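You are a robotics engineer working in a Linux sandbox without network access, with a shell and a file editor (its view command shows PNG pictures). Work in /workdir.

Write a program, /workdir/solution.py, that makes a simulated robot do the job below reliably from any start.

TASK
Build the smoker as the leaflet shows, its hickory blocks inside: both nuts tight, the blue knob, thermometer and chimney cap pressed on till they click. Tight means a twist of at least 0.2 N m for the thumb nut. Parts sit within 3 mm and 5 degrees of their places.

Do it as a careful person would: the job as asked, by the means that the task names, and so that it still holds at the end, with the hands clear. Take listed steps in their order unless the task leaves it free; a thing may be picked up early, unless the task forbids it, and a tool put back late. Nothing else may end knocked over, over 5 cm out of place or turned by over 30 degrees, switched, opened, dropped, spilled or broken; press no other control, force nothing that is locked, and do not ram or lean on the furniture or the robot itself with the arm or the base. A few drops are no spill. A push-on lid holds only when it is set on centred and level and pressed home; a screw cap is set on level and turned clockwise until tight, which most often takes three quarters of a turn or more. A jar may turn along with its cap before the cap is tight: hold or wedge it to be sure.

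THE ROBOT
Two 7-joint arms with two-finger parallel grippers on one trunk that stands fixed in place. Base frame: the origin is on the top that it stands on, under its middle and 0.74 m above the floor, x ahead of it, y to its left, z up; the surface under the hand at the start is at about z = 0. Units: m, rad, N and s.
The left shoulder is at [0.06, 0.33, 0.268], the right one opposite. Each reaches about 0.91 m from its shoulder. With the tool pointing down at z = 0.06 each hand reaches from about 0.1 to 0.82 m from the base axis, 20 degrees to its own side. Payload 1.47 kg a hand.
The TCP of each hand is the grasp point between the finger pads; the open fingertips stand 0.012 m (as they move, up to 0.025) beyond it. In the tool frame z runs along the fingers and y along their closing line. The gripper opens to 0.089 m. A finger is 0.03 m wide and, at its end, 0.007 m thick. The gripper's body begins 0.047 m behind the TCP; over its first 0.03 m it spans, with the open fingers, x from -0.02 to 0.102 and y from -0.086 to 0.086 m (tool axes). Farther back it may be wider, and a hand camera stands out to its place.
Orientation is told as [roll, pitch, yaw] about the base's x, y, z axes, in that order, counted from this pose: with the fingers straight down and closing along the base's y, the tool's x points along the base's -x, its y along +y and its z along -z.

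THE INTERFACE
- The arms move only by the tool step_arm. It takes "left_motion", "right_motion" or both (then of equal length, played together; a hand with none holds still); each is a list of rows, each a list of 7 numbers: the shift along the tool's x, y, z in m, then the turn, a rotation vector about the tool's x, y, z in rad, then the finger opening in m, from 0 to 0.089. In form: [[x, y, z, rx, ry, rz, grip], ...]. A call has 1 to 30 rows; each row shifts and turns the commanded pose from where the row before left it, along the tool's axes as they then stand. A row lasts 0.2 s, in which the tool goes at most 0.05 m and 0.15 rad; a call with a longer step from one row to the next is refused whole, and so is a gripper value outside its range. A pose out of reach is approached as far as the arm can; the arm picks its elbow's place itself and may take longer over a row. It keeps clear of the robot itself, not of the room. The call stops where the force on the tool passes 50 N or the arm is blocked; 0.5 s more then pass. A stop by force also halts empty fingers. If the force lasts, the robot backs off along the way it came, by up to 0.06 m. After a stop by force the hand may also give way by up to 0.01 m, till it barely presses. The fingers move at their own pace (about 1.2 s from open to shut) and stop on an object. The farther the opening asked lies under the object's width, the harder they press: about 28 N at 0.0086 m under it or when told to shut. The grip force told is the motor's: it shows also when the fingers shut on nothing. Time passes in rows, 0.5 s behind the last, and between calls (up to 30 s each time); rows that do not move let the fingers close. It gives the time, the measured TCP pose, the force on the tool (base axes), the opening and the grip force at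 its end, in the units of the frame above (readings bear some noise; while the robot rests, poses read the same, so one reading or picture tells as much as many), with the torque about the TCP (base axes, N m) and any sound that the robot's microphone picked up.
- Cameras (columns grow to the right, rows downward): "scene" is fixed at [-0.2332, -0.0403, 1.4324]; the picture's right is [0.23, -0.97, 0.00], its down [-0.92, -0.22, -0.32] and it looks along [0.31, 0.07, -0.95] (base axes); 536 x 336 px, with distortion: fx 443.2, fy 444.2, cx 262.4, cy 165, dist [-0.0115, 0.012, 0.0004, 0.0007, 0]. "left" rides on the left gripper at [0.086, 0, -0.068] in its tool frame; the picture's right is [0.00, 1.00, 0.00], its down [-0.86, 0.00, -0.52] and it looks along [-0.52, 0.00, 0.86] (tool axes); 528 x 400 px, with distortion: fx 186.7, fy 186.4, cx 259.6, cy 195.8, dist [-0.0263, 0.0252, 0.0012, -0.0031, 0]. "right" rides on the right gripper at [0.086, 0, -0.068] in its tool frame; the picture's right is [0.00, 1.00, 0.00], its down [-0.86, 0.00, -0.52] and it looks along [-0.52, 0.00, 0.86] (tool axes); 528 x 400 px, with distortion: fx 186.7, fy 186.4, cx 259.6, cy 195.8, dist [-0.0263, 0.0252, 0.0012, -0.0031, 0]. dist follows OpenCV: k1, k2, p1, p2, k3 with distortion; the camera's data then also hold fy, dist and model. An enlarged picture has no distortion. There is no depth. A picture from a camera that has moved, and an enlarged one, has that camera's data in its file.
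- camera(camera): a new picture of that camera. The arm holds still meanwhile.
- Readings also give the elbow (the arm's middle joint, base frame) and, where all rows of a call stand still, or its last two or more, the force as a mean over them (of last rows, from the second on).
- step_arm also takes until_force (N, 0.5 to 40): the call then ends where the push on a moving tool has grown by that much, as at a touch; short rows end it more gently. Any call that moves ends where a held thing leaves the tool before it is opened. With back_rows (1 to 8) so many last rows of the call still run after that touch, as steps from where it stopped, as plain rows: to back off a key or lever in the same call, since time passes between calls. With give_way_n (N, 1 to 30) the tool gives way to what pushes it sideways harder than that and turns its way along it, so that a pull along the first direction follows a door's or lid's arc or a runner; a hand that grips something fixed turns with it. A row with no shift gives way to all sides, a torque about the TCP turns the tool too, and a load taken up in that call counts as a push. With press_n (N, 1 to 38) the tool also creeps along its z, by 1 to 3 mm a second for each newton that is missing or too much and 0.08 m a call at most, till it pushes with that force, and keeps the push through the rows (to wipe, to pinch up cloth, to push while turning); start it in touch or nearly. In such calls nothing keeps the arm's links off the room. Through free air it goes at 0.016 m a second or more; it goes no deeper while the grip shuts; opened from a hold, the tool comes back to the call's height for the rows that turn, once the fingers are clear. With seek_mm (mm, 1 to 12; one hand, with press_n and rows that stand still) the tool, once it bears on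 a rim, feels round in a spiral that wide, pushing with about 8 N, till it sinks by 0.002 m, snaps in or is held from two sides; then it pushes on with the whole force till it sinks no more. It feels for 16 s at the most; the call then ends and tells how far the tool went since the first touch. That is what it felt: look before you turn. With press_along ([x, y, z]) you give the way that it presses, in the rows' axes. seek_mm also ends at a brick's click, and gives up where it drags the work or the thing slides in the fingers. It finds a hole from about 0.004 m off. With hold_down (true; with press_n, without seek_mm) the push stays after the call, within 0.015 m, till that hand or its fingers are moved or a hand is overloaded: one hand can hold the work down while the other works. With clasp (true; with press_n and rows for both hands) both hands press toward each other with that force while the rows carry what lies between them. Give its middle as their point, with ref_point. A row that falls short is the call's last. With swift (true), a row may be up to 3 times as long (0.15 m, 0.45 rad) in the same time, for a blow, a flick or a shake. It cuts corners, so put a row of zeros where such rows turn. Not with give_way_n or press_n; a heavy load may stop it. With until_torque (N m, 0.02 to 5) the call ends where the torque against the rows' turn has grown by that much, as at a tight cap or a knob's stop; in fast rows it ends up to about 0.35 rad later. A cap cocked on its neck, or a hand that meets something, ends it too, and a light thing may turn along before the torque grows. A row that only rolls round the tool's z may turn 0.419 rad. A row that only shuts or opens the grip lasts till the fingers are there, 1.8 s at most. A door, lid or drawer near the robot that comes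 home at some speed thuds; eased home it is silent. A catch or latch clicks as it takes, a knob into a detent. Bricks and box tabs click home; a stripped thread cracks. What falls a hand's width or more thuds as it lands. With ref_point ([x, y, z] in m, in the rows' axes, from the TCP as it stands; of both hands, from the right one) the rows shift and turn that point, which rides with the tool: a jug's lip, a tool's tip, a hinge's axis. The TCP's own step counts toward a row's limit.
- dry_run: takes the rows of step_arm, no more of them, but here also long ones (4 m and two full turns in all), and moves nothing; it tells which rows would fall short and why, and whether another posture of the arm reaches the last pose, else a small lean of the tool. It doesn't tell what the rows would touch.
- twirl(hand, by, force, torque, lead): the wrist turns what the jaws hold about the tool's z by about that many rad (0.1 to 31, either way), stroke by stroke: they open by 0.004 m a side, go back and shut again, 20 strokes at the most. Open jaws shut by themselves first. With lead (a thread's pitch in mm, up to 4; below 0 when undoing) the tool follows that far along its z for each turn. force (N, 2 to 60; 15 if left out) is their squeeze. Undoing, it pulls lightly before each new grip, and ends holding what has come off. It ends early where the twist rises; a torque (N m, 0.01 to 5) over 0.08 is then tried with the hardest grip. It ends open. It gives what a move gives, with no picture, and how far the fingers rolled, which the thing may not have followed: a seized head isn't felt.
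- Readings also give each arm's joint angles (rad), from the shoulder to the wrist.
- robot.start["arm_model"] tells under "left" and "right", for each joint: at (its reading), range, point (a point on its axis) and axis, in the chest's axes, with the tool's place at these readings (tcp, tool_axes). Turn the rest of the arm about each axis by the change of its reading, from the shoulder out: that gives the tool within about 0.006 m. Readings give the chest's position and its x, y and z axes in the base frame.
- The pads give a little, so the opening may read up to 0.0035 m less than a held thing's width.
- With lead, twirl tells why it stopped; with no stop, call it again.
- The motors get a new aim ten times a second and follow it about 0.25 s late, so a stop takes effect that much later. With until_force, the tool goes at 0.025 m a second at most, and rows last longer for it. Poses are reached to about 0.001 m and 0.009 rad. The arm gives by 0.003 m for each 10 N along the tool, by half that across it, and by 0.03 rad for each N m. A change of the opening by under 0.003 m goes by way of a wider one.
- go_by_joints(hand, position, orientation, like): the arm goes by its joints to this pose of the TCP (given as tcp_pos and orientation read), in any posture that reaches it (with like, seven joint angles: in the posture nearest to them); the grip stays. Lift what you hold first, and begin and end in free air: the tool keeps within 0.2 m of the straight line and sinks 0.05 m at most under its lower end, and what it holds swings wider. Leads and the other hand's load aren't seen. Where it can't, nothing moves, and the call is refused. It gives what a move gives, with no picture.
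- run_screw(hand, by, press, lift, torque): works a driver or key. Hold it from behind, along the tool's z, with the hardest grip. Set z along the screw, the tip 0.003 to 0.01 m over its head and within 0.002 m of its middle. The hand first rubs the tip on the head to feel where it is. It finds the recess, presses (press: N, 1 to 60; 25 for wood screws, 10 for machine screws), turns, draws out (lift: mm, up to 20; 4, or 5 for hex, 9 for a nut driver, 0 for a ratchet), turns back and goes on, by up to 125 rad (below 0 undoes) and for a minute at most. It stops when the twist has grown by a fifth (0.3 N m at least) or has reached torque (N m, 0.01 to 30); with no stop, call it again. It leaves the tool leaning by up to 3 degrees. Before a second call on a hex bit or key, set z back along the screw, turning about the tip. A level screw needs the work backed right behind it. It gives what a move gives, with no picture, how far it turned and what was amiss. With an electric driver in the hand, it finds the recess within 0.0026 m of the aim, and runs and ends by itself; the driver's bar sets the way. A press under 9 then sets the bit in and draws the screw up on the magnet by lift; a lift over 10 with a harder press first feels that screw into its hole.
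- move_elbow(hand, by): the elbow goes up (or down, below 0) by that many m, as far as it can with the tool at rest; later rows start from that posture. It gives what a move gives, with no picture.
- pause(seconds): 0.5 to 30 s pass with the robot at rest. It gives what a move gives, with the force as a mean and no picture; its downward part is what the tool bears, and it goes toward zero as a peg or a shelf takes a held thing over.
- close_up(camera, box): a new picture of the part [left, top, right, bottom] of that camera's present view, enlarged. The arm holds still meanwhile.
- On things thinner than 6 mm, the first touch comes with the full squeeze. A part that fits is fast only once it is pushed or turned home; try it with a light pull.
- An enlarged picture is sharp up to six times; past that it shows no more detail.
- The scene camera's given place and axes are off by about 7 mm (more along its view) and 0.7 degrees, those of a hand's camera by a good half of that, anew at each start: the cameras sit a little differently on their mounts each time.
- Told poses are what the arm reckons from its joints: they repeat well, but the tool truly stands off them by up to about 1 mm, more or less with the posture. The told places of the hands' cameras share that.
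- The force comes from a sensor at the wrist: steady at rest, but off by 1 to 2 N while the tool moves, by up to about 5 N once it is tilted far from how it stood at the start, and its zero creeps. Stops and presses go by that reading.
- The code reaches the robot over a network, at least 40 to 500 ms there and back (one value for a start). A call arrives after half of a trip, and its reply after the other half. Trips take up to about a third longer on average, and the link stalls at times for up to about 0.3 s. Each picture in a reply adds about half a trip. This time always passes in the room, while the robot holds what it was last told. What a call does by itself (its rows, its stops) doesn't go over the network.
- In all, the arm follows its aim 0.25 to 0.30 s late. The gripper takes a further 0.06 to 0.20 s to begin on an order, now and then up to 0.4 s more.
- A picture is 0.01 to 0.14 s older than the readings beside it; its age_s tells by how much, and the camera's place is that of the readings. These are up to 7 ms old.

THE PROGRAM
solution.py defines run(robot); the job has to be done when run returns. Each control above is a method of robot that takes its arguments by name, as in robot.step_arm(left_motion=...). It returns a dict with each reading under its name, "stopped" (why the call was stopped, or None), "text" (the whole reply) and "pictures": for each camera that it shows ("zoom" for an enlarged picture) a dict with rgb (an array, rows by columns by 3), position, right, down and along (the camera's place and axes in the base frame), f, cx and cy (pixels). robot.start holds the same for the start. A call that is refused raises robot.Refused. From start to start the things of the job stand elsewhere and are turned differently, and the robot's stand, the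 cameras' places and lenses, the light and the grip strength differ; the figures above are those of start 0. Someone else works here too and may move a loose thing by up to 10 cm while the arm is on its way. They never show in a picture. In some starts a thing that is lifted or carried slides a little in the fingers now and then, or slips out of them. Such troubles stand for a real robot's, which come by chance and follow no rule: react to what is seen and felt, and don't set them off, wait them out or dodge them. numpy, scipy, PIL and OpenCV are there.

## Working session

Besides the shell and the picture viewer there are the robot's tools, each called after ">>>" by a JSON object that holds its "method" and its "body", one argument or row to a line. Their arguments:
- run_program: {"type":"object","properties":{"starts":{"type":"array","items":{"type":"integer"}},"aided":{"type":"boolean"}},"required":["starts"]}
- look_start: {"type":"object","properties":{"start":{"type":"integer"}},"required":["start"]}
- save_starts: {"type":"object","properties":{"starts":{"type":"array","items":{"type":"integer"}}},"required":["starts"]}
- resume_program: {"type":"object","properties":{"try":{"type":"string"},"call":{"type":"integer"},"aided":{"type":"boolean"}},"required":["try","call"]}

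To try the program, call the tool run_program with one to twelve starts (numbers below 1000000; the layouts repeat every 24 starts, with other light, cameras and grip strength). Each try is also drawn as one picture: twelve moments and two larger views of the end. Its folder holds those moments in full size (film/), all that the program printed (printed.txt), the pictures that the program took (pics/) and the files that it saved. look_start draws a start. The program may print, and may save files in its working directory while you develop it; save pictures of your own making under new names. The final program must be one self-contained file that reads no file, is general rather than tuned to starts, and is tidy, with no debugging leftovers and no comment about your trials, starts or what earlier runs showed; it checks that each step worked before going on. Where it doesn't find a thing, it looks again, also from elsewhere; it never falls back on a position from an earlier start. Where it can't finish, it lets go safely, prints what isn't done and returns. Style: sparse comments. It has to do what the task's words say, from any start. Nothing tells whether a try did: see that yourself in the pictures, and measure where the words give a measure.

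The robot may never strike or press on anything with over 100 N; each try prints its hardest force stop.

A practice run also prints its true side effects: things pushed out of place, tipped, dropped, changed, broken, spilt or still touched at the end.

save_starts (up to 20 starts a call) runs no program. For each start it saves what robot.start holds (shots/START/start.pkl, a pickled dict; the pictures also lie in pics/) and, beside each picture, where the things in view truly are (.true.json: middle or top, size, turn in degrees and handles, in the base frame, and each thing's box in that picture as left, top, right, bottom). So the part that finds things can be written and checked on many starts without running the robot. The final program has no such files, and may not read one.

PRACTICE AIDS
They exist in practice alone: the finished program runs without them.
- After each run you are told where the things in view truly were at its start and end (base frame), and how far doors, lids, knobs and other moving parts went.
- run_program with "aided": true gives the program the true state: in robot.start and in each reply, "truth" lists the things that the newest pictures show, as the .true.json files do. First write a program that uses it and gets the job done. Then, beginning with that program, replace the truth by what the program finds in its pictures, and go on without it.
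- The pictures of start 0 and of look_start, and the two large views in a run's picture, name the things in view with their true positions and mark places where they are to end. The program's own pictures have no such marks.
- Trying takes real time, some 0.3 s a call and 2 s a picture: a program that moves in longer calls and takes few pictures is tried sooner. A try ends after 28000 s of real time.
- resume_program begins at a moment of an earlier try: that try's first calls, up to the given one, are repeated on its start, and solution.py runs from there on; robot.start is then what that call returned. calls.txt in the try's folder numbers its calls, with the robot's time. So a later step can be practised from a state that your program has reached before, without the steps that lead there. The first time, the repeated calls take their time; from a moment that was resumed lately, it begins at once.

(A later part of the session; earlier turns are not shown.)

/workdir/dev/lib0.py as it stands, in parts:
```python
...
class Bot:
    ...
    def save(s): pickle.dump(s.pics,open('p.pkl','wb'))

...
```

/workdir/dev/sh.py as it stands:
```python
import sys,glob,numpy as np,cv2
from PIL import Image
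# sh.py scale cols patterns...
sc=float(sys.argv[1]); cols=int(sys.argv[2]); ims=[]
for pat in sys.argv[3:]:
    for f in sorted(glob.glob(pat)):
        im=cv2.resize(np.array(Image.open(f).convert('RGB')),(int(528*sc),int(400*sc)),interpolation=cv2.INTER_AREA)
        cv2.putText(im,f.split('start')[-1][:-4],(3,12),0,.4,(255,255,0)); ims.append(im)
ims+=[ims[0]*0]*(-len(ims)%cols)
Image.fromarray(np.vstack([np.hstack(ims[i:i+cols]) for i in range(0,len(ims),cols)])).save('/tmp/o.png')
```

>>> {"method": "run_program", "body": {
  "starts": [121,123,124,126,133,135,137,138,141,143]
}}

```text
start 121: the program ran to its end; ended at 1025 s after 473 calls; force stops 0; side effects: none; picture: runs/030_start121/film.png
truly, at the start (base frame, m): smoker firebox middle [0.238, 0.175, 0.024], turned -90.0 degrees; wood pan middle [0.379, 0.098, 0.009], turned -85.0 degrees; hickory block middle [0.116, -0.053, 0.014], turned 71.0 degrees; hickory block middle [0.112, 0.016, 0.014], turned -24.0 degrees; hickory block middle [0.283, 0.008, 0.014], turned -90.0 degrees; hickory block middle [0.098, 0.157, 0.014], turned -158.0 degrees; smoker body middle [0.406, -0.136, 0.035], turned -157.0 degrees; drip pan middle [0.463, 0.084, 0.015], turned -95.0 degrees; half grate middle [0.391, 0.573, 0.012], turned 166.0 degrees; half grate middle [0.427, 0.413, 0.012], turned -84.0 degrees; smoker lid middle [0.22, 0.47, 0.033], turned -90.0 degrees; handle spacer middle [0.004, 0.227, 0.01], turned -38.0 degrees; handle spacer middle [0.309, 0.542, 0.01], turned -62.0 degrees; wooden handle bar middle [0.243, -0.137, 0.006], turned -82.0 degrees; thumb nut middle [0.312, 0.315, 0.008], turned 2.0 degrees; thumb nut middle [0.435, 0.218, 0.008], turned 55.0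 degrees
truly, at the end (base frame, m): smoker firebox middle [0.238, 0.175, 0.024], turned -90.0 degrees; wood pan middle [0.26, 0.175, 0.023], turned -90.0 degrees; hickory block middle [0.26, 0.19, 0.032], turned 90.0 degrees; smoker body middle [0.26, 0.176, 0.075], turned -90.0 degrees; drip pan middle [0.261, 0.176, 0.073], turned -90.0 degrees; half grate middle [0.261, 0.133, 0.102], turned -90.0 degrees; half grate middle [0.261, 0.217, 0.102], turned -90.0 degrees; smoker lid middle [0.26, 0.175, 0.136], turned -89.0 degrees; handle spacer middle [0.259, 0.21, 0.132], turned -6.0 degrees; handle spacer middle [0.261, 0.14, 0.132], turned -158.0 degrees; wooden handle bar middle [0.26, 0.174, 0.148], turned -89.0 degrees; chimney pipe middle [0.297, 0.111, 0.15], turned 116.0 degrees; thumb nut middle [0.26, 0.14, 0.161], turned -137.0 degrees; thumb nut middle [0.259, 0.21, 0.161], turned -27.0 degrees; chimney cap middle [0.297, 0.111, 0.185], turned 154.0 degrees; dial thermometer middle [0.223, 0.235, 0.132], turned 43.0 degrees
The smoker is built.

start 123: the program ran to its end; ended at 1233 s after 510 calls; force stops 0; side effects: none; picture: runs/030_start123/film.png
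truly, at the start (base frame, m): smoker firebox middle [0.226, -0.027, 0.024], turned -91.0 degrees; wood pan middle [0.376, -0.091, 0.009], turned -87.0 degrees; hickory block middle [0.329, -0.218, 0.014], turned 0.0 degrees; hickory block middle [0.184, -0.403, 0.014], turned 89.0 degrees; hickory block middle [0.266, -0.15, 0.014], turned -89.0 degrees; hickory block middle [0.213, -0.308, 0.014], turned 88.0 degrees; smoker body middle [0.418, -0.33, 0.035], turned -172.0 degrees; drip pan middle [0.462, -0.069, 0.015], turned -81.0 degrees; half grate middle [0.378, 0.288, 0.012], turned -93.0 degrees; half grate middle [0.425, 0.16, 0.012], turned -93.0 degrees; smoker lid middle [0.234, 0.278, 0.033], turned -87.0 degrees; handle spacer middle [0.508, 0.291, 0.01], turned -21.0 degrees; handle spacer middle [0.115, 0.222, 0.01], turned -101.0 degrees; wooden handle bar middle [0.008, -0.136, 0.006], turned 51.0 degrees; chimney pipe middle [0.059, 0.132, 0.028], turned 41.0 degrees; thumb nut middle [0.369, 0.077, 0.008], turned -52.0 degrees
truly, at the end (base frame, m): smoker firebox middle [0.226, -0.027, 0.024], turned -91.0 degrees; wood pan middle [0.248, -0.029, 0.023], turned -91.0 degrees; smoker body middle [0.247, -0.027, 0.075], turned 89.0 degrees; drip pan middle [0.248, -0.029, 0.073], turned -91.0 degrees; half grate middle [0.247, -0.07, 0.102], turned -91.0 degrees; half grate middle [0.248, 0.014, 0.102], turned -91.0 degrees; smoker lid middle [0.247, -0.028, 0.136], turned -91.0 degrees; handle spacer middle [0.246, -0.063, 0.132], turned -83.0 degrees; handle spacer middle [0.248, 0.007, 0.132], turned -100.0 degrees; wooden handle bar middle [0.247, -0.027, 0.148], turned 89.0 degrees; chimney pipe middle [0.281, -0.093, 0.15], turned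 -4.0 degrees; thumb nut middle [0.247, 0.007, 0.161], turned -152.0 degrees; thumb nut middle [0.246, -0.063, 0.161], turned 137.0 degrees; chimney cap middle [0.281, -0.093, 0.185], turned -89.0 degrees; dial thermometer middle [0.212, 0.032, 0.132], turned -65.0 degrees; air knob middle [0.16, -0.027, 0.03], turned -176.0 degrees
The smoker is built.

start 124: the program ran to its end; ended at 1135 s after 495 calls; force stops 0; side effects: none; picture: runs/030_start124/film.png
truly, at the start (base frame, m): smoker firebox middle [0.288, 0.125, 0.024], turned -90.0 degrees; wood pan middle [0.426, 0.02, 0.009], turned -95.0 degrees; hickory block middle [0.267, -0.089, 0.014], turned -60.0 degrees; hickory block middle [0.12, 0.163, 0.014], turned 13.0 degrees; hickory block middle [0.602, -0.059, 0.014], turned -11.0 degrees; hickory block middle [0.155, 0.05, 0.014], turned 151.0 degrees; smoker body middle [0.427, -0.167, 0.035], turned -82.0 degrees; drip pan middle [0.508, 0.035, 0.015], turned -93.0 degrees; half grate middle [0.464, 0.455, 0.012], turned -86.0 degrees; half grate middle [0.422, 0.351, 0.012], turned -89.0 degrees; smoker lid middle [0.281, 0.359, 0.033], turned -90.0 degrees; handle spacer middle [0.134, 0.238, 0.01], turned -119.0 degrees; handle spacer middle [0.179, 0.369, 0.01], turned 43.0 degrees; wooden handle bar middle [0.155, -0.218, 0.006], turned -7.0 degrees; chimney pipe middle [0.531, 0.346, 0.028], turned 21.0 degrees; thumb nut middle [0.441, 0.141, 0.008], turned 149.0 degrees
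truly, at the end (base frame, m): smoker firebox middle [0.288, 0.125, 0.024], turned -90.0 degrees; wood pan middle [0.31, 0.125, 0.023], turned -90.0 degrees; hickory block middle [0.31, 0.08, 0.032], turned 90.0 degrees; smoker body middle [0.31, 0.126, 0.075], turned -90.0 degrees; drip pan middle [0.311, 0.126, 0.073], turned -90.0 degrees; half grate middle [0.311, 0.084, 0.102], turned -90.0 degrees; half grate middle [0.311, 0.167, 0.102], turned -90.0 degrees; smoker lid middle [0.31, 0.125, 0.136], turned -89.0 degrees; handle spacer middle [0.31, 0.09, 0.132], turned -22.0 degrees; wooden handle bar middle [0.31, 0.126, 0.148], turned -89.0 degrees; chimney pipe middle [0.347, 0.062, 0.15], turned -68.0 degrees; thumb nut middle [0.309, 0.16, 0.161], turned -147.0 degrees; thumb nut middle [0.31, 0.09, 0.161], turned 23.0 degrees; chimney cap middle [0.347, 0.062, 0.185], turned 94.0 degrees; dial thermometer middle [0.273, 0.185, 0.132], turned -31.0 degrees; air knob middle [0.222, 0.125, 0.03], turned 131.0 degrees
the body is not where it was
The smoker is built.

start 126: the program ran to its end; ended at 749 s after 466 calls; force stops 0; side effects: none; picture: runs/030_start126/film.png
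truly, at the start (base frame, m): smoker firebox middle [0.294, 0.317, 0.024], turned -88.0 degrees; wood pan middle [0.434, 0.234, 0.009], turned -87.0 degrees; hickory block middle [0.218, 0.188, 0.014], turned -98.0 degrees; hickory block middle [0.144, 0.278, 0.014], turned 168.0 degrees; hickory block middle [0.536, 0.06, 0.014], turned 28.0 degrees; hickory block middle [0.133, 0.132, 0.014], turned 11.0 degrees; smoker body middle [0.429, 0.024, 0.035], turned -91.0 degrees; drip pan middle [0.513, 0.225, 0.015], turned -90.0 degrees; half grate middle [0.418, 0.67, 0.012], turned -92.0 degrees; half grate middle [0.394, 0.529, 0.012], turned 138.0 degrees; smoker lid middle [0.128, 0.611, 0.033], turned -170.0 degrees; handle spacer middle [0.434, 0.342, 0.01], turned -134.0 degrees; handle spacer middle [0.499, 0.605, 0.01], turned 82.0 degrees; wooden handle bar middle [0.241, 0.068, 0.006], turned -103.0 degrees; thumb nut middle [0.092, 0.218, 0.008], turned 142.0 degrees; thumb nut middle [0.523, 0.399, 0.008], turned 144.0 degrees
truly, at the end (base frame, m): smoker firebox middle [0.294, 0.317, 0.024], turned -88.0 degrees; wood pan middle [0.316, 0.318, 0.023], turned -89.0 degrees; hickory block middle [0.317, 0.364, 0.032], turned -88.0 degrees; hickory block middle [0.316, 0.272, 0.032], turned -88.0 degrees; smoker body middle [0.316, 0.317, 0.075], turned -89.0 degrees; drip pan middle [0.317, 0.318, 0.073], turned -89.0 degrees; half grate middle [0.125, 0.023, 0.012], turned 37.0 degrees; half grate middle [0.316, 0.361, 0.102], turned 91.0 degrees; smoker lid middle [0.128, 0.611, 0.033], turned -170.0 degrees; handle spacer middle [0.434, 0.342, 0.01], turned -134.0 degrees; handle spacer middle [0.499, 0.605, 0.01], turned 82.0 degrees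; wooden handle bar middle [0.24, 0.068, 0.006], turned -103.0 degrees; thumb nut middle [0.092, 0.218, 0.008], turned 142.0 degrees; thumb nut middle [0.523, 0.399, 0.008], turned 144.0 degrees; chimney cap middle [0.272, 0.478, 0.015], turned 177.0 degrees; dial thermometer middle [0.299, 0.156, 0.01], turned -13.0 degrees
the fingers missed the drip pan
the grate may not lie right
Stopped: no grate was found. Not fitted: grate, lid, spacer, spacer, bar, nut, nut, thermometer, pipe, cap.

start 133: the program ran to its end; ended at 1063 s after 476 calls; force stops 0; side effects: none; picture: runs/030_start133/film.png
truly, at the start (base frame, m): smoker firebox middle [0.27, 0.028, 0.024], turned -93.0 degrees; wood pan middle [0.422, -0.055, 0.009], turned -104.0 degrees; hickory block middle [0.117, -0.165, 0.014], turned 73.0 degrees; hickory block middle [0.082, -0.085, 0.014], turned 139.0 degrees; hickory block middle [0.304, -0.25, 0.014], turned 16.0 degrees; hickory block middle [0.279, -0.174, 0.014], turned 130.0 degrees; smoker body middle [0.56, -0.338, 0.035], turned -2.0 degrees; drip pan middle [0.512, -0.047, 0.015], turned -93.0 degrees; half grate middle [0.425, 0.412, 0.012], turned 40.0 degrees; half grate middle [0.486, 0.194, 0.012], turned -175.0 degrees; smoker lid middle [0.245, 0.363, 0.033], turned 4.0 degrees; handle spacer middle [0.172, 0.147, 0.01], turned -176.0 degrees; handle spacer middle [0.109, 0.171, 0.01], turned 9.0 degrees; wooden handle bar middle [0.163, -0.253, 0.006], turned 158.0 degrees; chimney pipe middle [0.444, 0.085, 0.028], turned 114.0 degrees; thumb nut middle [0.298, 0.16, 0.008], turned 113.0 degrees
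truly, at the end (base frame, m): smoker firebox middle [0.27, 0.028, 0.024], turned -93.0 degrees; wood pan middle [0.293, 0.027, 0.023], turned -93.0 degrees; smoker body middle [0.292, 0.026, 0.075], turned 88.0 degrees; drip pan middle [0.293, 0.026, 0.073], turned -92.0 degrees; half grate middle [0.292, -0.016, 0.102], turned 88.0 degrees; half grate middle [0.294, 0.068, 0.102], turned 88.0 degrees; smoker lid middle [0.292, 0.025, 0.136], turned -92.0 degrees; handle spacer middle [0.294, 0.061, 0.132], turned 152.0 degrees; handle spacer middle [0.291, -0.01, 0.132], turned 125.0 degrees; wooden handle bar middle [0.292, 0.025, 0.148], turned -92.0 degrees; chimney pipe middle [0.326, -0.041, 0.15], turned 96.0 degrees; thumb nut middle [0.293, 0.06, 0.161], turned -18.0 degrees; thumb nut middle [0.291, -0.01, 0.161], turned 48.0 degrees; chimney cap middle [0.326, -0.041, 0.185], turned -129.0 degrees; dial thermometer middle [0.258, 0.087, 0.132], turned -37.0 degrees; air knob middle [0.204, 0.031, 0.03], turned -161.0 degrees
The smoker is built.

start 135: the program ran to its end; ended at 1225 s after 503 calls; force stops 0; side effects: none; picture: runs/030_start135/film.png
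truly, at the start (base frame, m): smoker firebox middle [0.298, -0.069, 0.024], turned -89.0 degrees; wood pan middle [0.427, -0.125, 0.009], turned -90.0 degrees; hickory block middle [0.07, -0.177, 0.014], turned -148.0 degrees; hickory block middle [0.289, -0.2, 0.014], turned -164.0 degrees; hickory block middle [0.066, -0.074, 0.014], turned 113.0 degrees; hickory block middle [0.266, -0.365, 0.014], turned 157.0 degrees; smoker body middle [0.583, -0.302, 0.035], turned 12.0 degrees; drip pan middle [0.504, -0.065, 0.015], turned -90.0 degrees; half grate middle [0.343, 0.315, 0.012], turned -77.0 degrees; half grate middle [0.492, 0.18, 0.012], turned -10.0 degrees; smoker lid middle [0.141, 0.188, 0.033], turned 3.0 degrees; handle spacer middle [0.289, 0.099, 0.01], turned -107.0 degrees; handle spacer middle [0.115, 0.017, 0.01], turned 161.0 degrees; wooden handle bar middle [0.383, -0.244, 0.006], turned 3.0 degrees; chimney pipe middle [0.385, 0.174, 0.028], turned -18.0 degrees; thumb nut middle [0.538, 0.328, 0.008], turned -56.0 degrees
truly, at the end (base frame, m): smoker firebox middle [0.298, -0.069, 0.024], turned -89.0 degrees; wood pan middle [0.321, -0.068, 0.023], turned -90.0 degrees; hickory block middle [0.32, -0.023, 0.032], turned -89.0 degrees; smoker body middle [0.319, -0.069, 0.075], turned 91.0 degrees; drip pan middle [0.319, -0.069, 0.073], turned -90.0 degrees; half grate middle [0.319, -0.111, 0.102], turned -90.0 degrees; half grate middle [0.318, -0.027, 0.102], turned 91.0 degrees; smoker lid middle [0.318, -0.068, 0.136], turned -89.0 degrees; handle spacer middle [0.318, -0.033, 0.132], turned -109.0 degrees; handle spacer middle [0.318, -0.103, 0.132], turned 157.0 degrees; wooden handle bar middle [0.317, -0.069, 0.148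], turned 91.0 degrees; chimney pipe middle [0.354, -0.132, 0.15], turned -46.0 degrees; thumb nut middle [0.318, -0.103, 0.161], turned 176.0 degrees; thumb nut middle [0.317, -0.033, 0.161], turned -139.0 degrees; chimney cap middle [0.354, -0.132, 0.185], turned -71.0 degrees; dial thermometer middle [0.281, -0.009, 0.132], turned 115.0 degrees
the grate does not go into its place
The smoker is built.

start 137: the program ran to its end; ended at 1101 s after 504 calls; force stops 0; side effects: none; picture: runs/030_start137/film.png
truly, at the start (base frame, m): smoker firebox middle [0.218, -0.021, 0.024], turned -87.0 degrees; wood pan middle [0.38, -0.115, 0.009], turned -90.0 degrees; hickory block middle [0.309, -0.186, 0.014], turned -25.0 degrees; hickory block middle [0.09, -0.224, 0.014], turned -39.0 degrees; hickory block middle [0.306, 0.14, 0.014], turned -88.0 degrees; hickory block middle [0.445, 0.034, 0.014], turned 168.0 degrees; smoker body middle [0.439, -0.329, 0.035], turned 153.0 degrees; drip pan middle [0.452, -0.13, 0.015], turned -90.0 degrees; half grate middle [0.467, 0.333, 0.012], turned 95.0 degrees; half grate middle [0.42, 0.2, 0.012], turned -107.0 degrees; smoker lid middle [0.252, 0.275, 0.033], turned -87.0 degrees; handle spacer middle [0.055, 0.15, 0.01], turned -138.0 degrees; handle spacer middle [0.195, -0.164, 0.01], turned 15.0 degrees; wooden handle bar middle [0.258, -0.295, 0.006], turned 173.0 degrees; chimney pipe middle [0.082, 0.206, 0.028], turned 101.0 degrees; thumb nut middle [0.413, 0.105, 0.008], turned -134.0 degrees
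truly, at the end (base frame, m): smoker firebox middle [0.218, -0.021, 0.024], turned -87.0 degrees; hickory block middle [0.239, 0.025, 0.032], turned -89.0 degrees; hickory block middle [0.242, -0.035, 0.032], turned -88.0 degrees; smoker body middle [0.24, -0.019, 0.075], turned 93.0 degrees; drip pan middle [0.241, -0.021, 0.073], turned -87.0 degrees; half grate middle [0.243, -0.062, 0.102], turned 93.0 degrees; half grate middle [0.239, 0.022, 0.102], turned -87.0 degrees; smoker lid middle [0.24, -0.02, 0.136], turned -87.0 degrees; handle spacer middle [0.242, -0.055, 0.132], turned -3.0 degrees; handle spacer middle [0.239, 0.015, 0.132], turned 77.0 degrees; wooden handle bar middle [0.24, -0.02, 0.148], turned 93.0 degrees; chimney pipe middle [0.279, -0.081, 0.15], turned 120.0 degrees; thumb nut middle [0.242, -0.055, 0.161], turned 142.0 degrees; thumb nut middle [0.238, 0.015, 0.161], turned 56.0 degrees; chimney cap middle [0.279, -0.081, 0.185], turned 14.0 degrees; dial thermometer middle [0.201, 0.038, 0.133], turned -97.0 degrees
the fingers missed the spacer
The smoker is built.

start 138: the program ran to its end; ended at 1014 s after 480 calls; force stops 0; side effects: none; picture: runs/030_start138/film.png
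truly, at the start (base frame, m): smoker firebox middle [0.288, 0.425, 0.024], turned -90.0 degrees; wood pan middle [0.429, 0.31, 0.009], turned -76.0 degrees; hickory block middle [0.067, 0.436, 0.014], turned 148.0 degrees; hickory block middle [0.279, 0.203, 0.014], turned 129.0 degrees; hickory block middle [0.53, 0.17, 0.014], turned -21.0 degrees; hickory block middle [0.153, 0.303, 0.014], turned 167.0 degrees; smoker body middle [0.411, 0.12, 0.035], turned -94.0 degrees; drip pan middle [0.513, 0.325, 0.015], turned -90.0 degrees; half grate middle [0.455, 0.767, 0.012], turned -114.0 degrees; half grate middle [0.414, 0.649, 0.012], turned -86.0 degrees; smoker lid middle [0.272, 0.674, 0.033], turned -91.0 degrees; handle spacer middle [0.228, 0.557, 0.01], turned 171.0 degrees; handle spacer middle [0.438, 0.548, 0.01], turned -160.0 degrees; wooden handle bar middle [0.279, 0.064, 0.006], turned 146.0 degrees; chimney pipe middle [0.528, 0.6, 0.028], turned 12.0 degrees; thumb nut middle [0.506, 0.529, 0.008], turned 173.0 degrees
truly, at the end (base frame, m): smoker firebox middle [0.288, 0.425, 0.024], turned -90.0 degrees; wood pan middle [0.308, 0.426, 0.023], turned 90.0 degrees; hickory block middle [0.309, 0.41, 0.032], turned 90.0 degrees; hickory block middle [0.309, 0.44, 0.032], turned 91.0 degrees; hickory block middle [0.309, 0.38, 0.032], turned -90.0 degrees; hickory block middle [0.309, 0.47, 0.032], turned 89.0 degrees; smoker body middle [0.309, 0.426, 0.075], turned -90.0 degrees; drip pan middle [0.309, 0.426, 0.073], turned 90.0 degrees; half grate middle [0.31, 0.384, 0.102], turned -90.0 degrees; half grate middle [0.31, 0.468, 0.102], turned -90.0 degrees; smoker lid middle [0.309, 0.425, 0.136], turned -90.0 degrees; handle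 spacer middle [0.309, 0.46, 0.132], turned 129.0 degrees; handle spacer middle [0.309, 0.39, 0.132], turned -178.0 degrees; wooden handle bar middle [0.309, 0.425, 0.148], turned -90.0 degrees; chimney pipe middle [0.346, 0.363, 0.15], turned -47.0 degrees; thumb nut middle [0.309, 0.46, 0.161], turned -167.0 degrees
The smoker is built.

start 141: the program ran to its end; ended at 1277 s after 657 calls; force stops 0; side effects: none; picture: runs/030_start141/film.png
truly, at the start (base frame, m): smoker firebox middle [0.294, 0.34, 0.024], turned -92.0 degrees; wood pan middle [0.426, 0.232, 0.009], turned -89.0 degrees; hickory block middle [0.264, -0.02, 0.014], turned 24.0 degrees; hickory block middle [0.299, 0.099, 0.014], turned -117.0 degrees; hickory block middle [0.556, 0.048, 0.014], turned -57.0 degrees; hickory block middle [0.302, 0.179, 0.014], turned 78.0 degrees; smoker body middle [0.445, 0.038, 0.035], turned -86.0 degrees; drip pan middle [0.513, 0.225, 0.015], turned -90.0 degrees; half grate middle [0.423, 0.711, 0.012], turned -124.0 degrees; half grate middle [0.431, 0.553, 0.012], turned -97.0 degrees; smoker lid middle [0.175, 0.602, 0.033], turned 163.0 degrees; handle spacer middle [0.157, 0.249, 0.01], turned 111.0 degrees; handle spacer middle [0.537, 0.429, 0.01], turned 159.0 degrees; wooden handle bar middle [0.068, 0.099, 0.006], turned -125.0 degrees; chimney pipe middle [0.16, 0.456, 0.028], turned 103.0 degrees; thumb nut middle [0.228, 0.469, 0.008], turned -76.0 degrees
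truly, at the end (base frame, m): smoker firebox middle [0.294, 0.34, 0.024], turned -92.0 degrees; wood pan middle [0.316, 0.34, 0.023], turned -93.0 degrees; hickory block middle [0.316, 0.355, 0.032], turned -93.0 degrees; hickory block middle [0.315, 0.296, 0.032], turned -93.0 degrees; hickory block middle [0.319, 0.385, 0.032], turned 88.0 degrees; smoker body middle [0.315, 0.34, 0.075], turned -92.0 degrees; drip pan middle [0.316, 0.34, 0.073], turned 87.0 degrees; half grate middle [0.315, 0.298, 0.102], turned -92.0 degrees; half grate middle [0.318, 0.382, 0.102], turned -93.0 degrees; smoker lid middle [0.315, 0.34, 0.136], turned -92.0 degrees; handle spacer middle [0.317, 0.374, 0.132], turned 170.0 degrees; handle spacer middle [0.314, 0.304, 0.132], turned -119.0 degrees; wooden handle bar middle [0.315, 0.339, 0.148], turned -93.0 degrees; chimney pipe middle [0.349, 0.274, 0.15], turned 41.0 degrees; thumb nut middle [0.314, 0.305, 0.161], turned 92.0 degrees; thumb nut middle [0.317, 0.375, 0.161], turned 44.0 degrees
the spacer slipped out of the fingers
the left arm was stopped: stopped in row 2 (left hand): the force on the tool changed by as much as was asked; the commanded pose now lies on the row's line, as far along as the tool got
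the cap is not where it was
The smoker is built.

start 143: the program ran to its end; ended at 1133 s after 487 calls; force stops 0; side effects: none; picture: runs/030_start143/film.png
truly, at the start (base frame, m): smoker firebox middle [0.238, 0.175, 0.024], turned -90.0 degrees; wood pan middle [0.38, 0.08, 0.009], turned -92.0 degrees; hickory block middle [0.278, 0.353, 0.014], turned 51.0 degrees; hickory block middle [0.495, -0.094, 0.014], turned 63.0 degrees; hickory block middle [0.23, 0.036, 0.014], turned 154.0 degrees; smoker body middle [0.316, -0.118, 0.035], turned 104.0 degrees; drip pan middle [0.465, 0.059, 0.015], turned -87.0 degrees; half grate middle [0.255, 0.505, 0.012], turned -2.0 degrees; half grate middle [0.375, 0.4, 0.012], turned -90.0 degrees; smoker lid middle [0.057, 0.485, 0.033], turned 13.0 degrees; handle spacer middle [0.376, 0.283, 0.01], turned 14.0 degrees; handle spacer middle [0.419, 0.493, 0.01], turned 87.0 degrees; wooden handle bar middle [0.079, -0.166, 0.006], turned 155.0 degrees; chimney pipe middle [0.365, 0.218, 0.028], turned -48.0 degrees; thumb nut middle [0.367, 0.505, 0.008], turned 90.0 degrees; thumb nut middle [0.2, 0.301, 0.008], turned 111.0 degrees
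truly, at the end (base frame, m): smoker firebox middle [0.238, 0.175, 0.024], turned -90.0 degrees; wood pan middle [0.261, 0.175, 0.023], turned -90.0 degrees; hickory block middle [0.262, 0.19, 0.032], turned -90.0 degrees; smoker body middle [0.261, 0.176, 0.075], turned 90.0 degrees; drip pan middle [0.261, 0.178, 0.073], turned -90.0 degrees; half grate middle [0.262, 0.134, 0.102], turned 90.0 degrees; half grate middle [0.262, 0.218, 0.102], turned -90.0 degrees; smoker lid middle [0.261, 0.176, 0.136], turned -90.0 degrees; handle spacer middle [0.261, 0.211, 0.132], turned -79.0 degrees; handle spacer middle [0.26, 0.141, 0.132], turned 26.0 degrees; wooden handle bar middle [0.261, 0.175, 0.148], turned -90.0 degrees; chimney pipe middle [0.296, 0.111, 0.15], turned -93.0 degrees; thumb nut middle [0.26, 0.141, 0.161], turned -47.0 degrees; thumb nut middle [0.261, 0.211, 0.161], turned 118.0 degrees; chimney cap middle [0.296, 0.111, 0.185], turned 93.0 degrees; dial thermometer middle [0.225, 0.236, 0.132], turned -61.0 degrees
The smoker is built.
```

```bash
cd /workdir; dev/lg 030_start126 7 9 | cut -c1-250
```

```text
 STEP 7
 PLAN drip pan [0.512, 0.224] left lean 0 w 0.004 direct 0.358 0.563
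 fit042_smoker_body [ 1.1 0.2 0. 0. 0. -3. ] sup 0.681 0.681 [ 315.4 317. -1545.5]
 fit043_measure_drip_pan [-0.11 -0.08 0. 0. 0. -1.02] sup 0.68 col 0.005
 gripped 0.0 [0.2 0.4 0. ]
 TROUBLE the fingers missed the drip pan [] [511.7 223.7 33.4]
 search drip pan 1.50 nut 1.46 spacer 1.30 | rest | missing []
 PLAN drip pan [0.459, 0.225] right lean 0 w 0.004 direct 0.062 0.47
 fit045_smoker_body [-0.83 0.59 0. 0. 0. 0.02] sup 0.838 0.838 [ 315.9 317.8 -1545.5]
 fit046_measure_drip_pan [-0.5 0.6 0. 0. 0. 2.7] sup 0.767 col 0.031
 gripped 4.0 [-0.2 -0.4 1.2]
 fit047_load_drip_pan [-0.5 0.3 0. -0. 0. 2.9] sup 0.795 y -0.042
 fit048_load_drip_pan [-0. -0. 0.1 -0. -2.2 -0. ] sup 0.844 y -0.042
 fit049_smoker_body [-0.13 0.07 0. 0. 0. -0.19] sup 0.835 0.858 [ 316. 317.9 -1545.6]
 touch 5 [-0.8 0.4 -0.3 -2. 2. -2.9] [ 0.6 -0.9 2. ] [': F']
 fit050_load_drip_pan [ -0.2 -0. 0.4 -0. -12. -0. ] sup 0.852 y -0.042
 fit051_measure_drip_pan [ 2.9 -0. 0. 0. 0. -0.9] sup 0.699 col 0.001
 STEP 8
 PLAN grate [0.393, 0.528] left lean 0 w 0.004 direct 0.029 0.069
 fit052_smoker_body [0.36 0.02 0. 0. 0. 0.48] sup 0.637 0.669 [ 316. 317.6 -1545.2]
 fit053_measure_grate [-0.4 0.4 0. 0. 0. 3.8] sup 0.726 col 0.031
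 gripped 4.0 [ 0.3 0.3 -0.2]
 fit054_load_grate [ 0.3 -0.8 -0. 0. -0. 8.3] sup 0.579 y 0.057
 fit055_load_grate [-0. -0.4 1.2 4.2 -0. 0. ] sup 0.708 y 0.057
 fit056_smoker_body [ 0.11 -0.09 0. 0. 0. -0.2 ] sup 0.485 0.535 [ 316. 317.5 -1545.4]
 touch 5 [ 0.2 -1. -0.2 0. 2. 2. ] [-0.2 0.3 0.4] [': F']
 fit057_load_grate [ 0. 0.99 0.83 -0.99 0.01 -0. ] sup 0.657 y 0.057
 fit058_measure_grate [ 0.3 -1.4 0. 0. 0. -6. ] sup 0.72 col 0.002
 STEP 9
```

View /workdir/runs/030_start126/film.png

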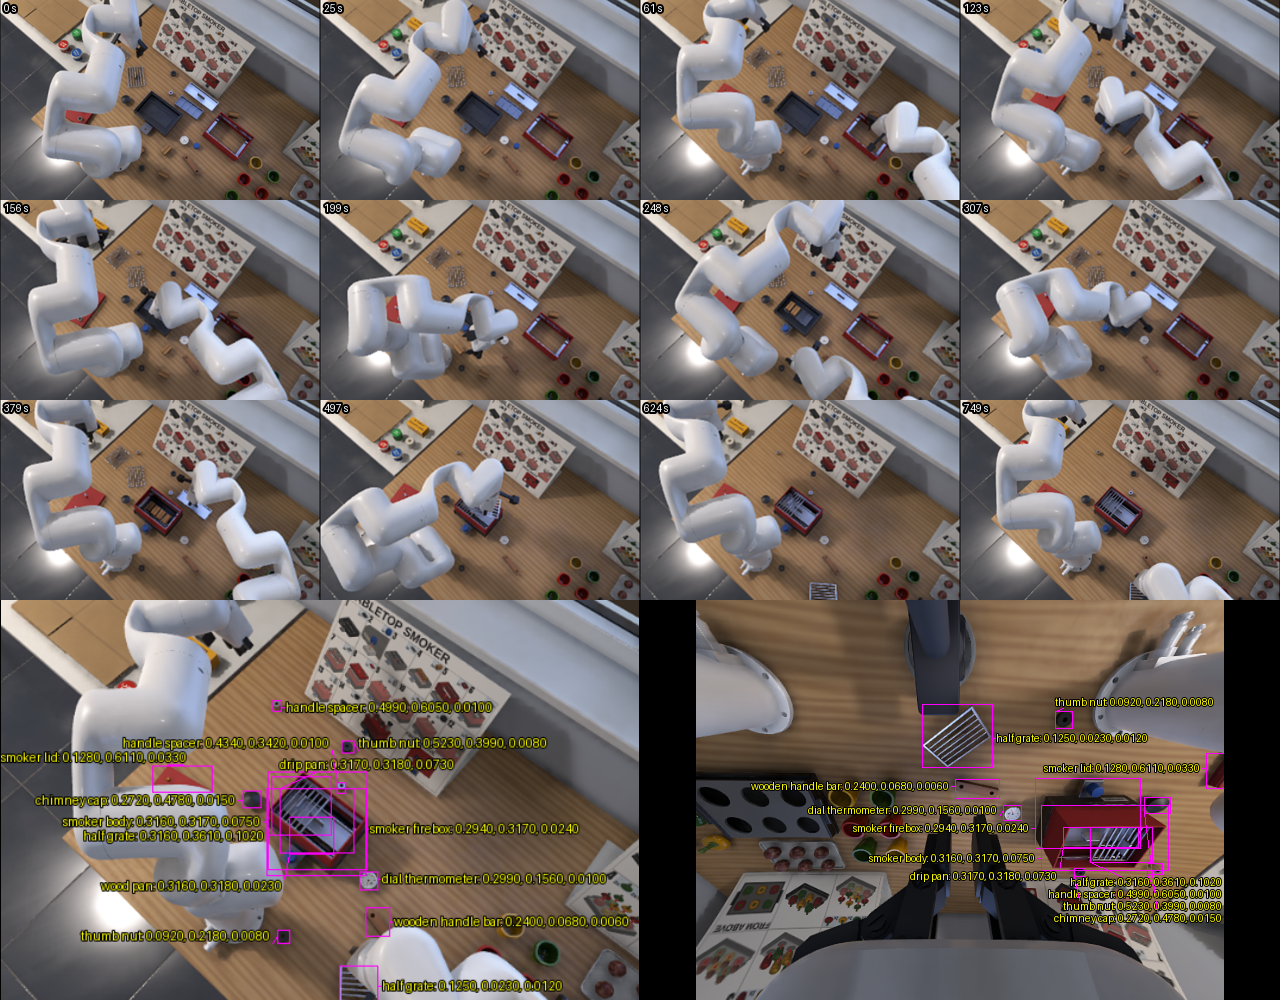

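```bash
cd /workdir && sed -n '/STEP 9/,$p' runs/030_start126/log.txt | cut -c1-330
```

```text
[288 437 777] STEP 9
[288 437 777] PLAN grate [0.418, 0.668] left lean 0 w 0.004 direct 0.08 0.057
[291 441 782]   fit059_smoker_body [-0.15  0.09  0.    0.    0.    0.03] sup 0.625 0.668 [  316.    317.6 -1545.3]
[294 447 789]   fit060_measure_grate [ 0.5 -3.4  0.   0.   0.   5.3] sup 0.683 col 0.013
[298 453 794] gripped 4.0 [0.3 0.2 0.2]
[299 453 795]   fit061_load_grate [-0.2 -0.7  0.  -0.   0.   9.6] sup 0.559 y 0.261
[303 458 804]   fit062_load_grate [  0.    3.2  -0.1 -20.3   0.2  -0. ] sup 0.625 y 0.261
[304 458 806]   fit063_smoker_body [-0.02 -0.11  0.    0.    0.    0.44] sup 0.586 0.651 [  315.9   317.6 -1544.9]
[306 463 811] touch 5 [-0.1 -0.1 19.3  3.  -0.  -2. ] [0.2 0.1 0.6] ['stopped in row 10 (left hand): F']
[307 463 814]   fit064_load_grate [  0.    3.    0.2 -25.4   0.3  -0. ] sup 0.646 y 0.261
[308 470 825] seek [ 0.4  0.3 18.6  7.  -0.1  0. ] [-0.3 -0.1  1.2] []
[309 472 829] touch 5 [-0.8 -0.8  7.9  0.   4.  -3. ] [0.5 0.4 0.3] ['stopped in row 8 (left hand): F']
[310 472 831] SLID [  0.1   5.8   1.9 168.3  -1.7   0. ] 86.554 41.811 113.121
[310 472 831]   fit065_load_grate [  0.1   5.8   1.9 168.3  -1.7   0. ] sup 0.652 y 0.267
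[315 477 839]   fit066_load_grate [ 0.   0.6 -0.4 22.1 -0.2  0. ] sup 0.609 y 0.267
[316 477 841]   fit067_smoker_body [-0.11 -0.06  0.    0.    0.   -0.31] sup 0.617 0.707 [  315.9   317.7 -1545.2]
[318 484 848] touch 5 [-0.3 -0.8 -0.3 -9.7  3.1 -0.2] [ 0.3  0.  -0.3] ['stopped in row 19 (left hand): F']
[319 484 850]   fit068_load_grate [ 0.   0.  -0.3  2.9 -0.   0. ] sup 0.594 y 0.267
[322 488 856]   fit069_measure_grate [-0.3 -2.9  0.   0.   0.  -2. ] sup 0.343 col 0.013
[322 488 856] TROUBLE the grate may not lie right [] [316.3 275.7 190.1]
[329 501 878] CLOSE close070_grate [314.9 270.6 123.1] tilt 1.315 sup 0.289 hue 0.009 3 [(2, -93), (3, -88), (2, -85), (6, -99), (1, -102), (7, -70), (1, -44), (6, -72)]
[335 512 896] search bar 1.11 thermometer 1.39 nut 1.41 spacer 1.38 | rest thermometer 0.75 | missing ['grate']
[335 512 903] fallen 0.35 (311 353 104) 0 | 0.33 (311 378 104) 0 | 0.32 (115 148 12) 0 | 0.32 (303 307 74) 0 | 0.30 (303 268 74) 0 | 0.29 (322 353 104) 0
[335 512 904] make way left 0.141 0.264 [0.38 0.57 0.32]
[338 524 917] make way left 0.213 0.217 [0.27 0.61 0.32]
[341 527 922] not reached right [0.37 0.35 0.28] None
[341 527 924] search bar 1.33 thermometer 1.61 cap 1.18 nut 1.46 spacer 1.44 | rest  | missing ['grate']
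[341 527 927] fallen 0.37 (299 339 104) 0 | 0.36 (279 416 26) 0 | 0.35 (333 277 74) 0 | 0.35 (311 355 104) 0 | 0.34 (333 297 74) 0 | 0.32 (358 302 74) 0
[352 547 958] NOTE ['heard: thud']
[353 547 959] make way right 0.219 0.27 [ 0.46 -0.33  0.32]
[376 572 1013] search lid 1.18 bar 1.17 pipe 1.14 thermometer 1.46 cap 1.45 nut 1.42 nut 1.43 spacer 1.38 spacer 1.33 | rest block 0.89 block 0.87 block 0.86 block 0.84 block 0.82 | missing ['grate']
[376 572 1019] fallen 0.53 (124 25 12) 0 | 0.51 (408 -380 12) 0 | 0.47 (408 -366 12) 0 | 0.45 (381 -370 12) 0 | 0.43 (311 356 104) 0 | 0.38 (311 370 104) 0
[390 606 1063] make way right 0.213 0.27 [ 0.46 -0.33  0.32]
[413 633 1113] search lid 1.21 bar 1.25 pipe 1.17 thermometer 1.44 cap 1.46 nut 1.45 nut 1.47 spacer 1.36 spacer 1.36 | rest wood pan 0.78 bar 0.77 block 0.76 block 0.76 bar 0.75 wood pan 0.72 bar 0.72 block 0.70 | missing ['grate']
[413 633 1120] fallen 1.00 (122 28 12) 0 | 0.49 (378 -365 12) 0 | 0.47 (405 -381 12) 0 | 0.45 (373 -352 12) 0 | 0.41 (373 -431 12) 0 | 0.36 (283 285 74) 0
[420 666 1157] CLOSE close075_grate [122.7  21.5  12.2] tilt 3.498 sup 0.369 hue 0.222 3 [(3, 83), (11, 75)]
[432 683 1178] make way right 0.207 0.27 [ 0.46 -0.33  0.32]
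[457 710 1225] search lid 1.16 bar 1.24 pipe 1.14 thermometer 1.43 cap 1.46 nut 1.40 nut 1.41 spacer 1.38 spacer 1.31 | rest wood pan 0.71 bar 0.70 | missing ['grate']
[457 710 1232] fallen 1.00 (122 27 12) 0 | 0.55 (407 -379 12) 0 | 0.41 (376 -353 12) 0 | 0.37 (534 -255 12) 0 | 0.34 (277 290 74) 0 | 0.32 (310 368 104) 0
[464 744 1265] CLOSE close077_grate [126.3  23.6  15.7] tilt 8.92 sup 0.33 hue 0.006 3 [(1, 41), (9, 52)]
[464 744 1265] GAVE UP no grate was found
```

```bash
cd /workdir/runs/030_start126 && python3 ../../dev/sh.py 0.9 3 fit06[0-9]*.jpg close075*.jpg; cp /tmp/o.png /tmp/o1.png;  python3 -c "
from PIL import Image; import numpy as np
Image.fromarray(np.vstack([np.array(Image.open(f)) for f in ('close070_grate.jpg','close075_grate.jpg','close077_grate.jpg')])).save('/tmp/o2.png')"
```

```text
(no output)
```

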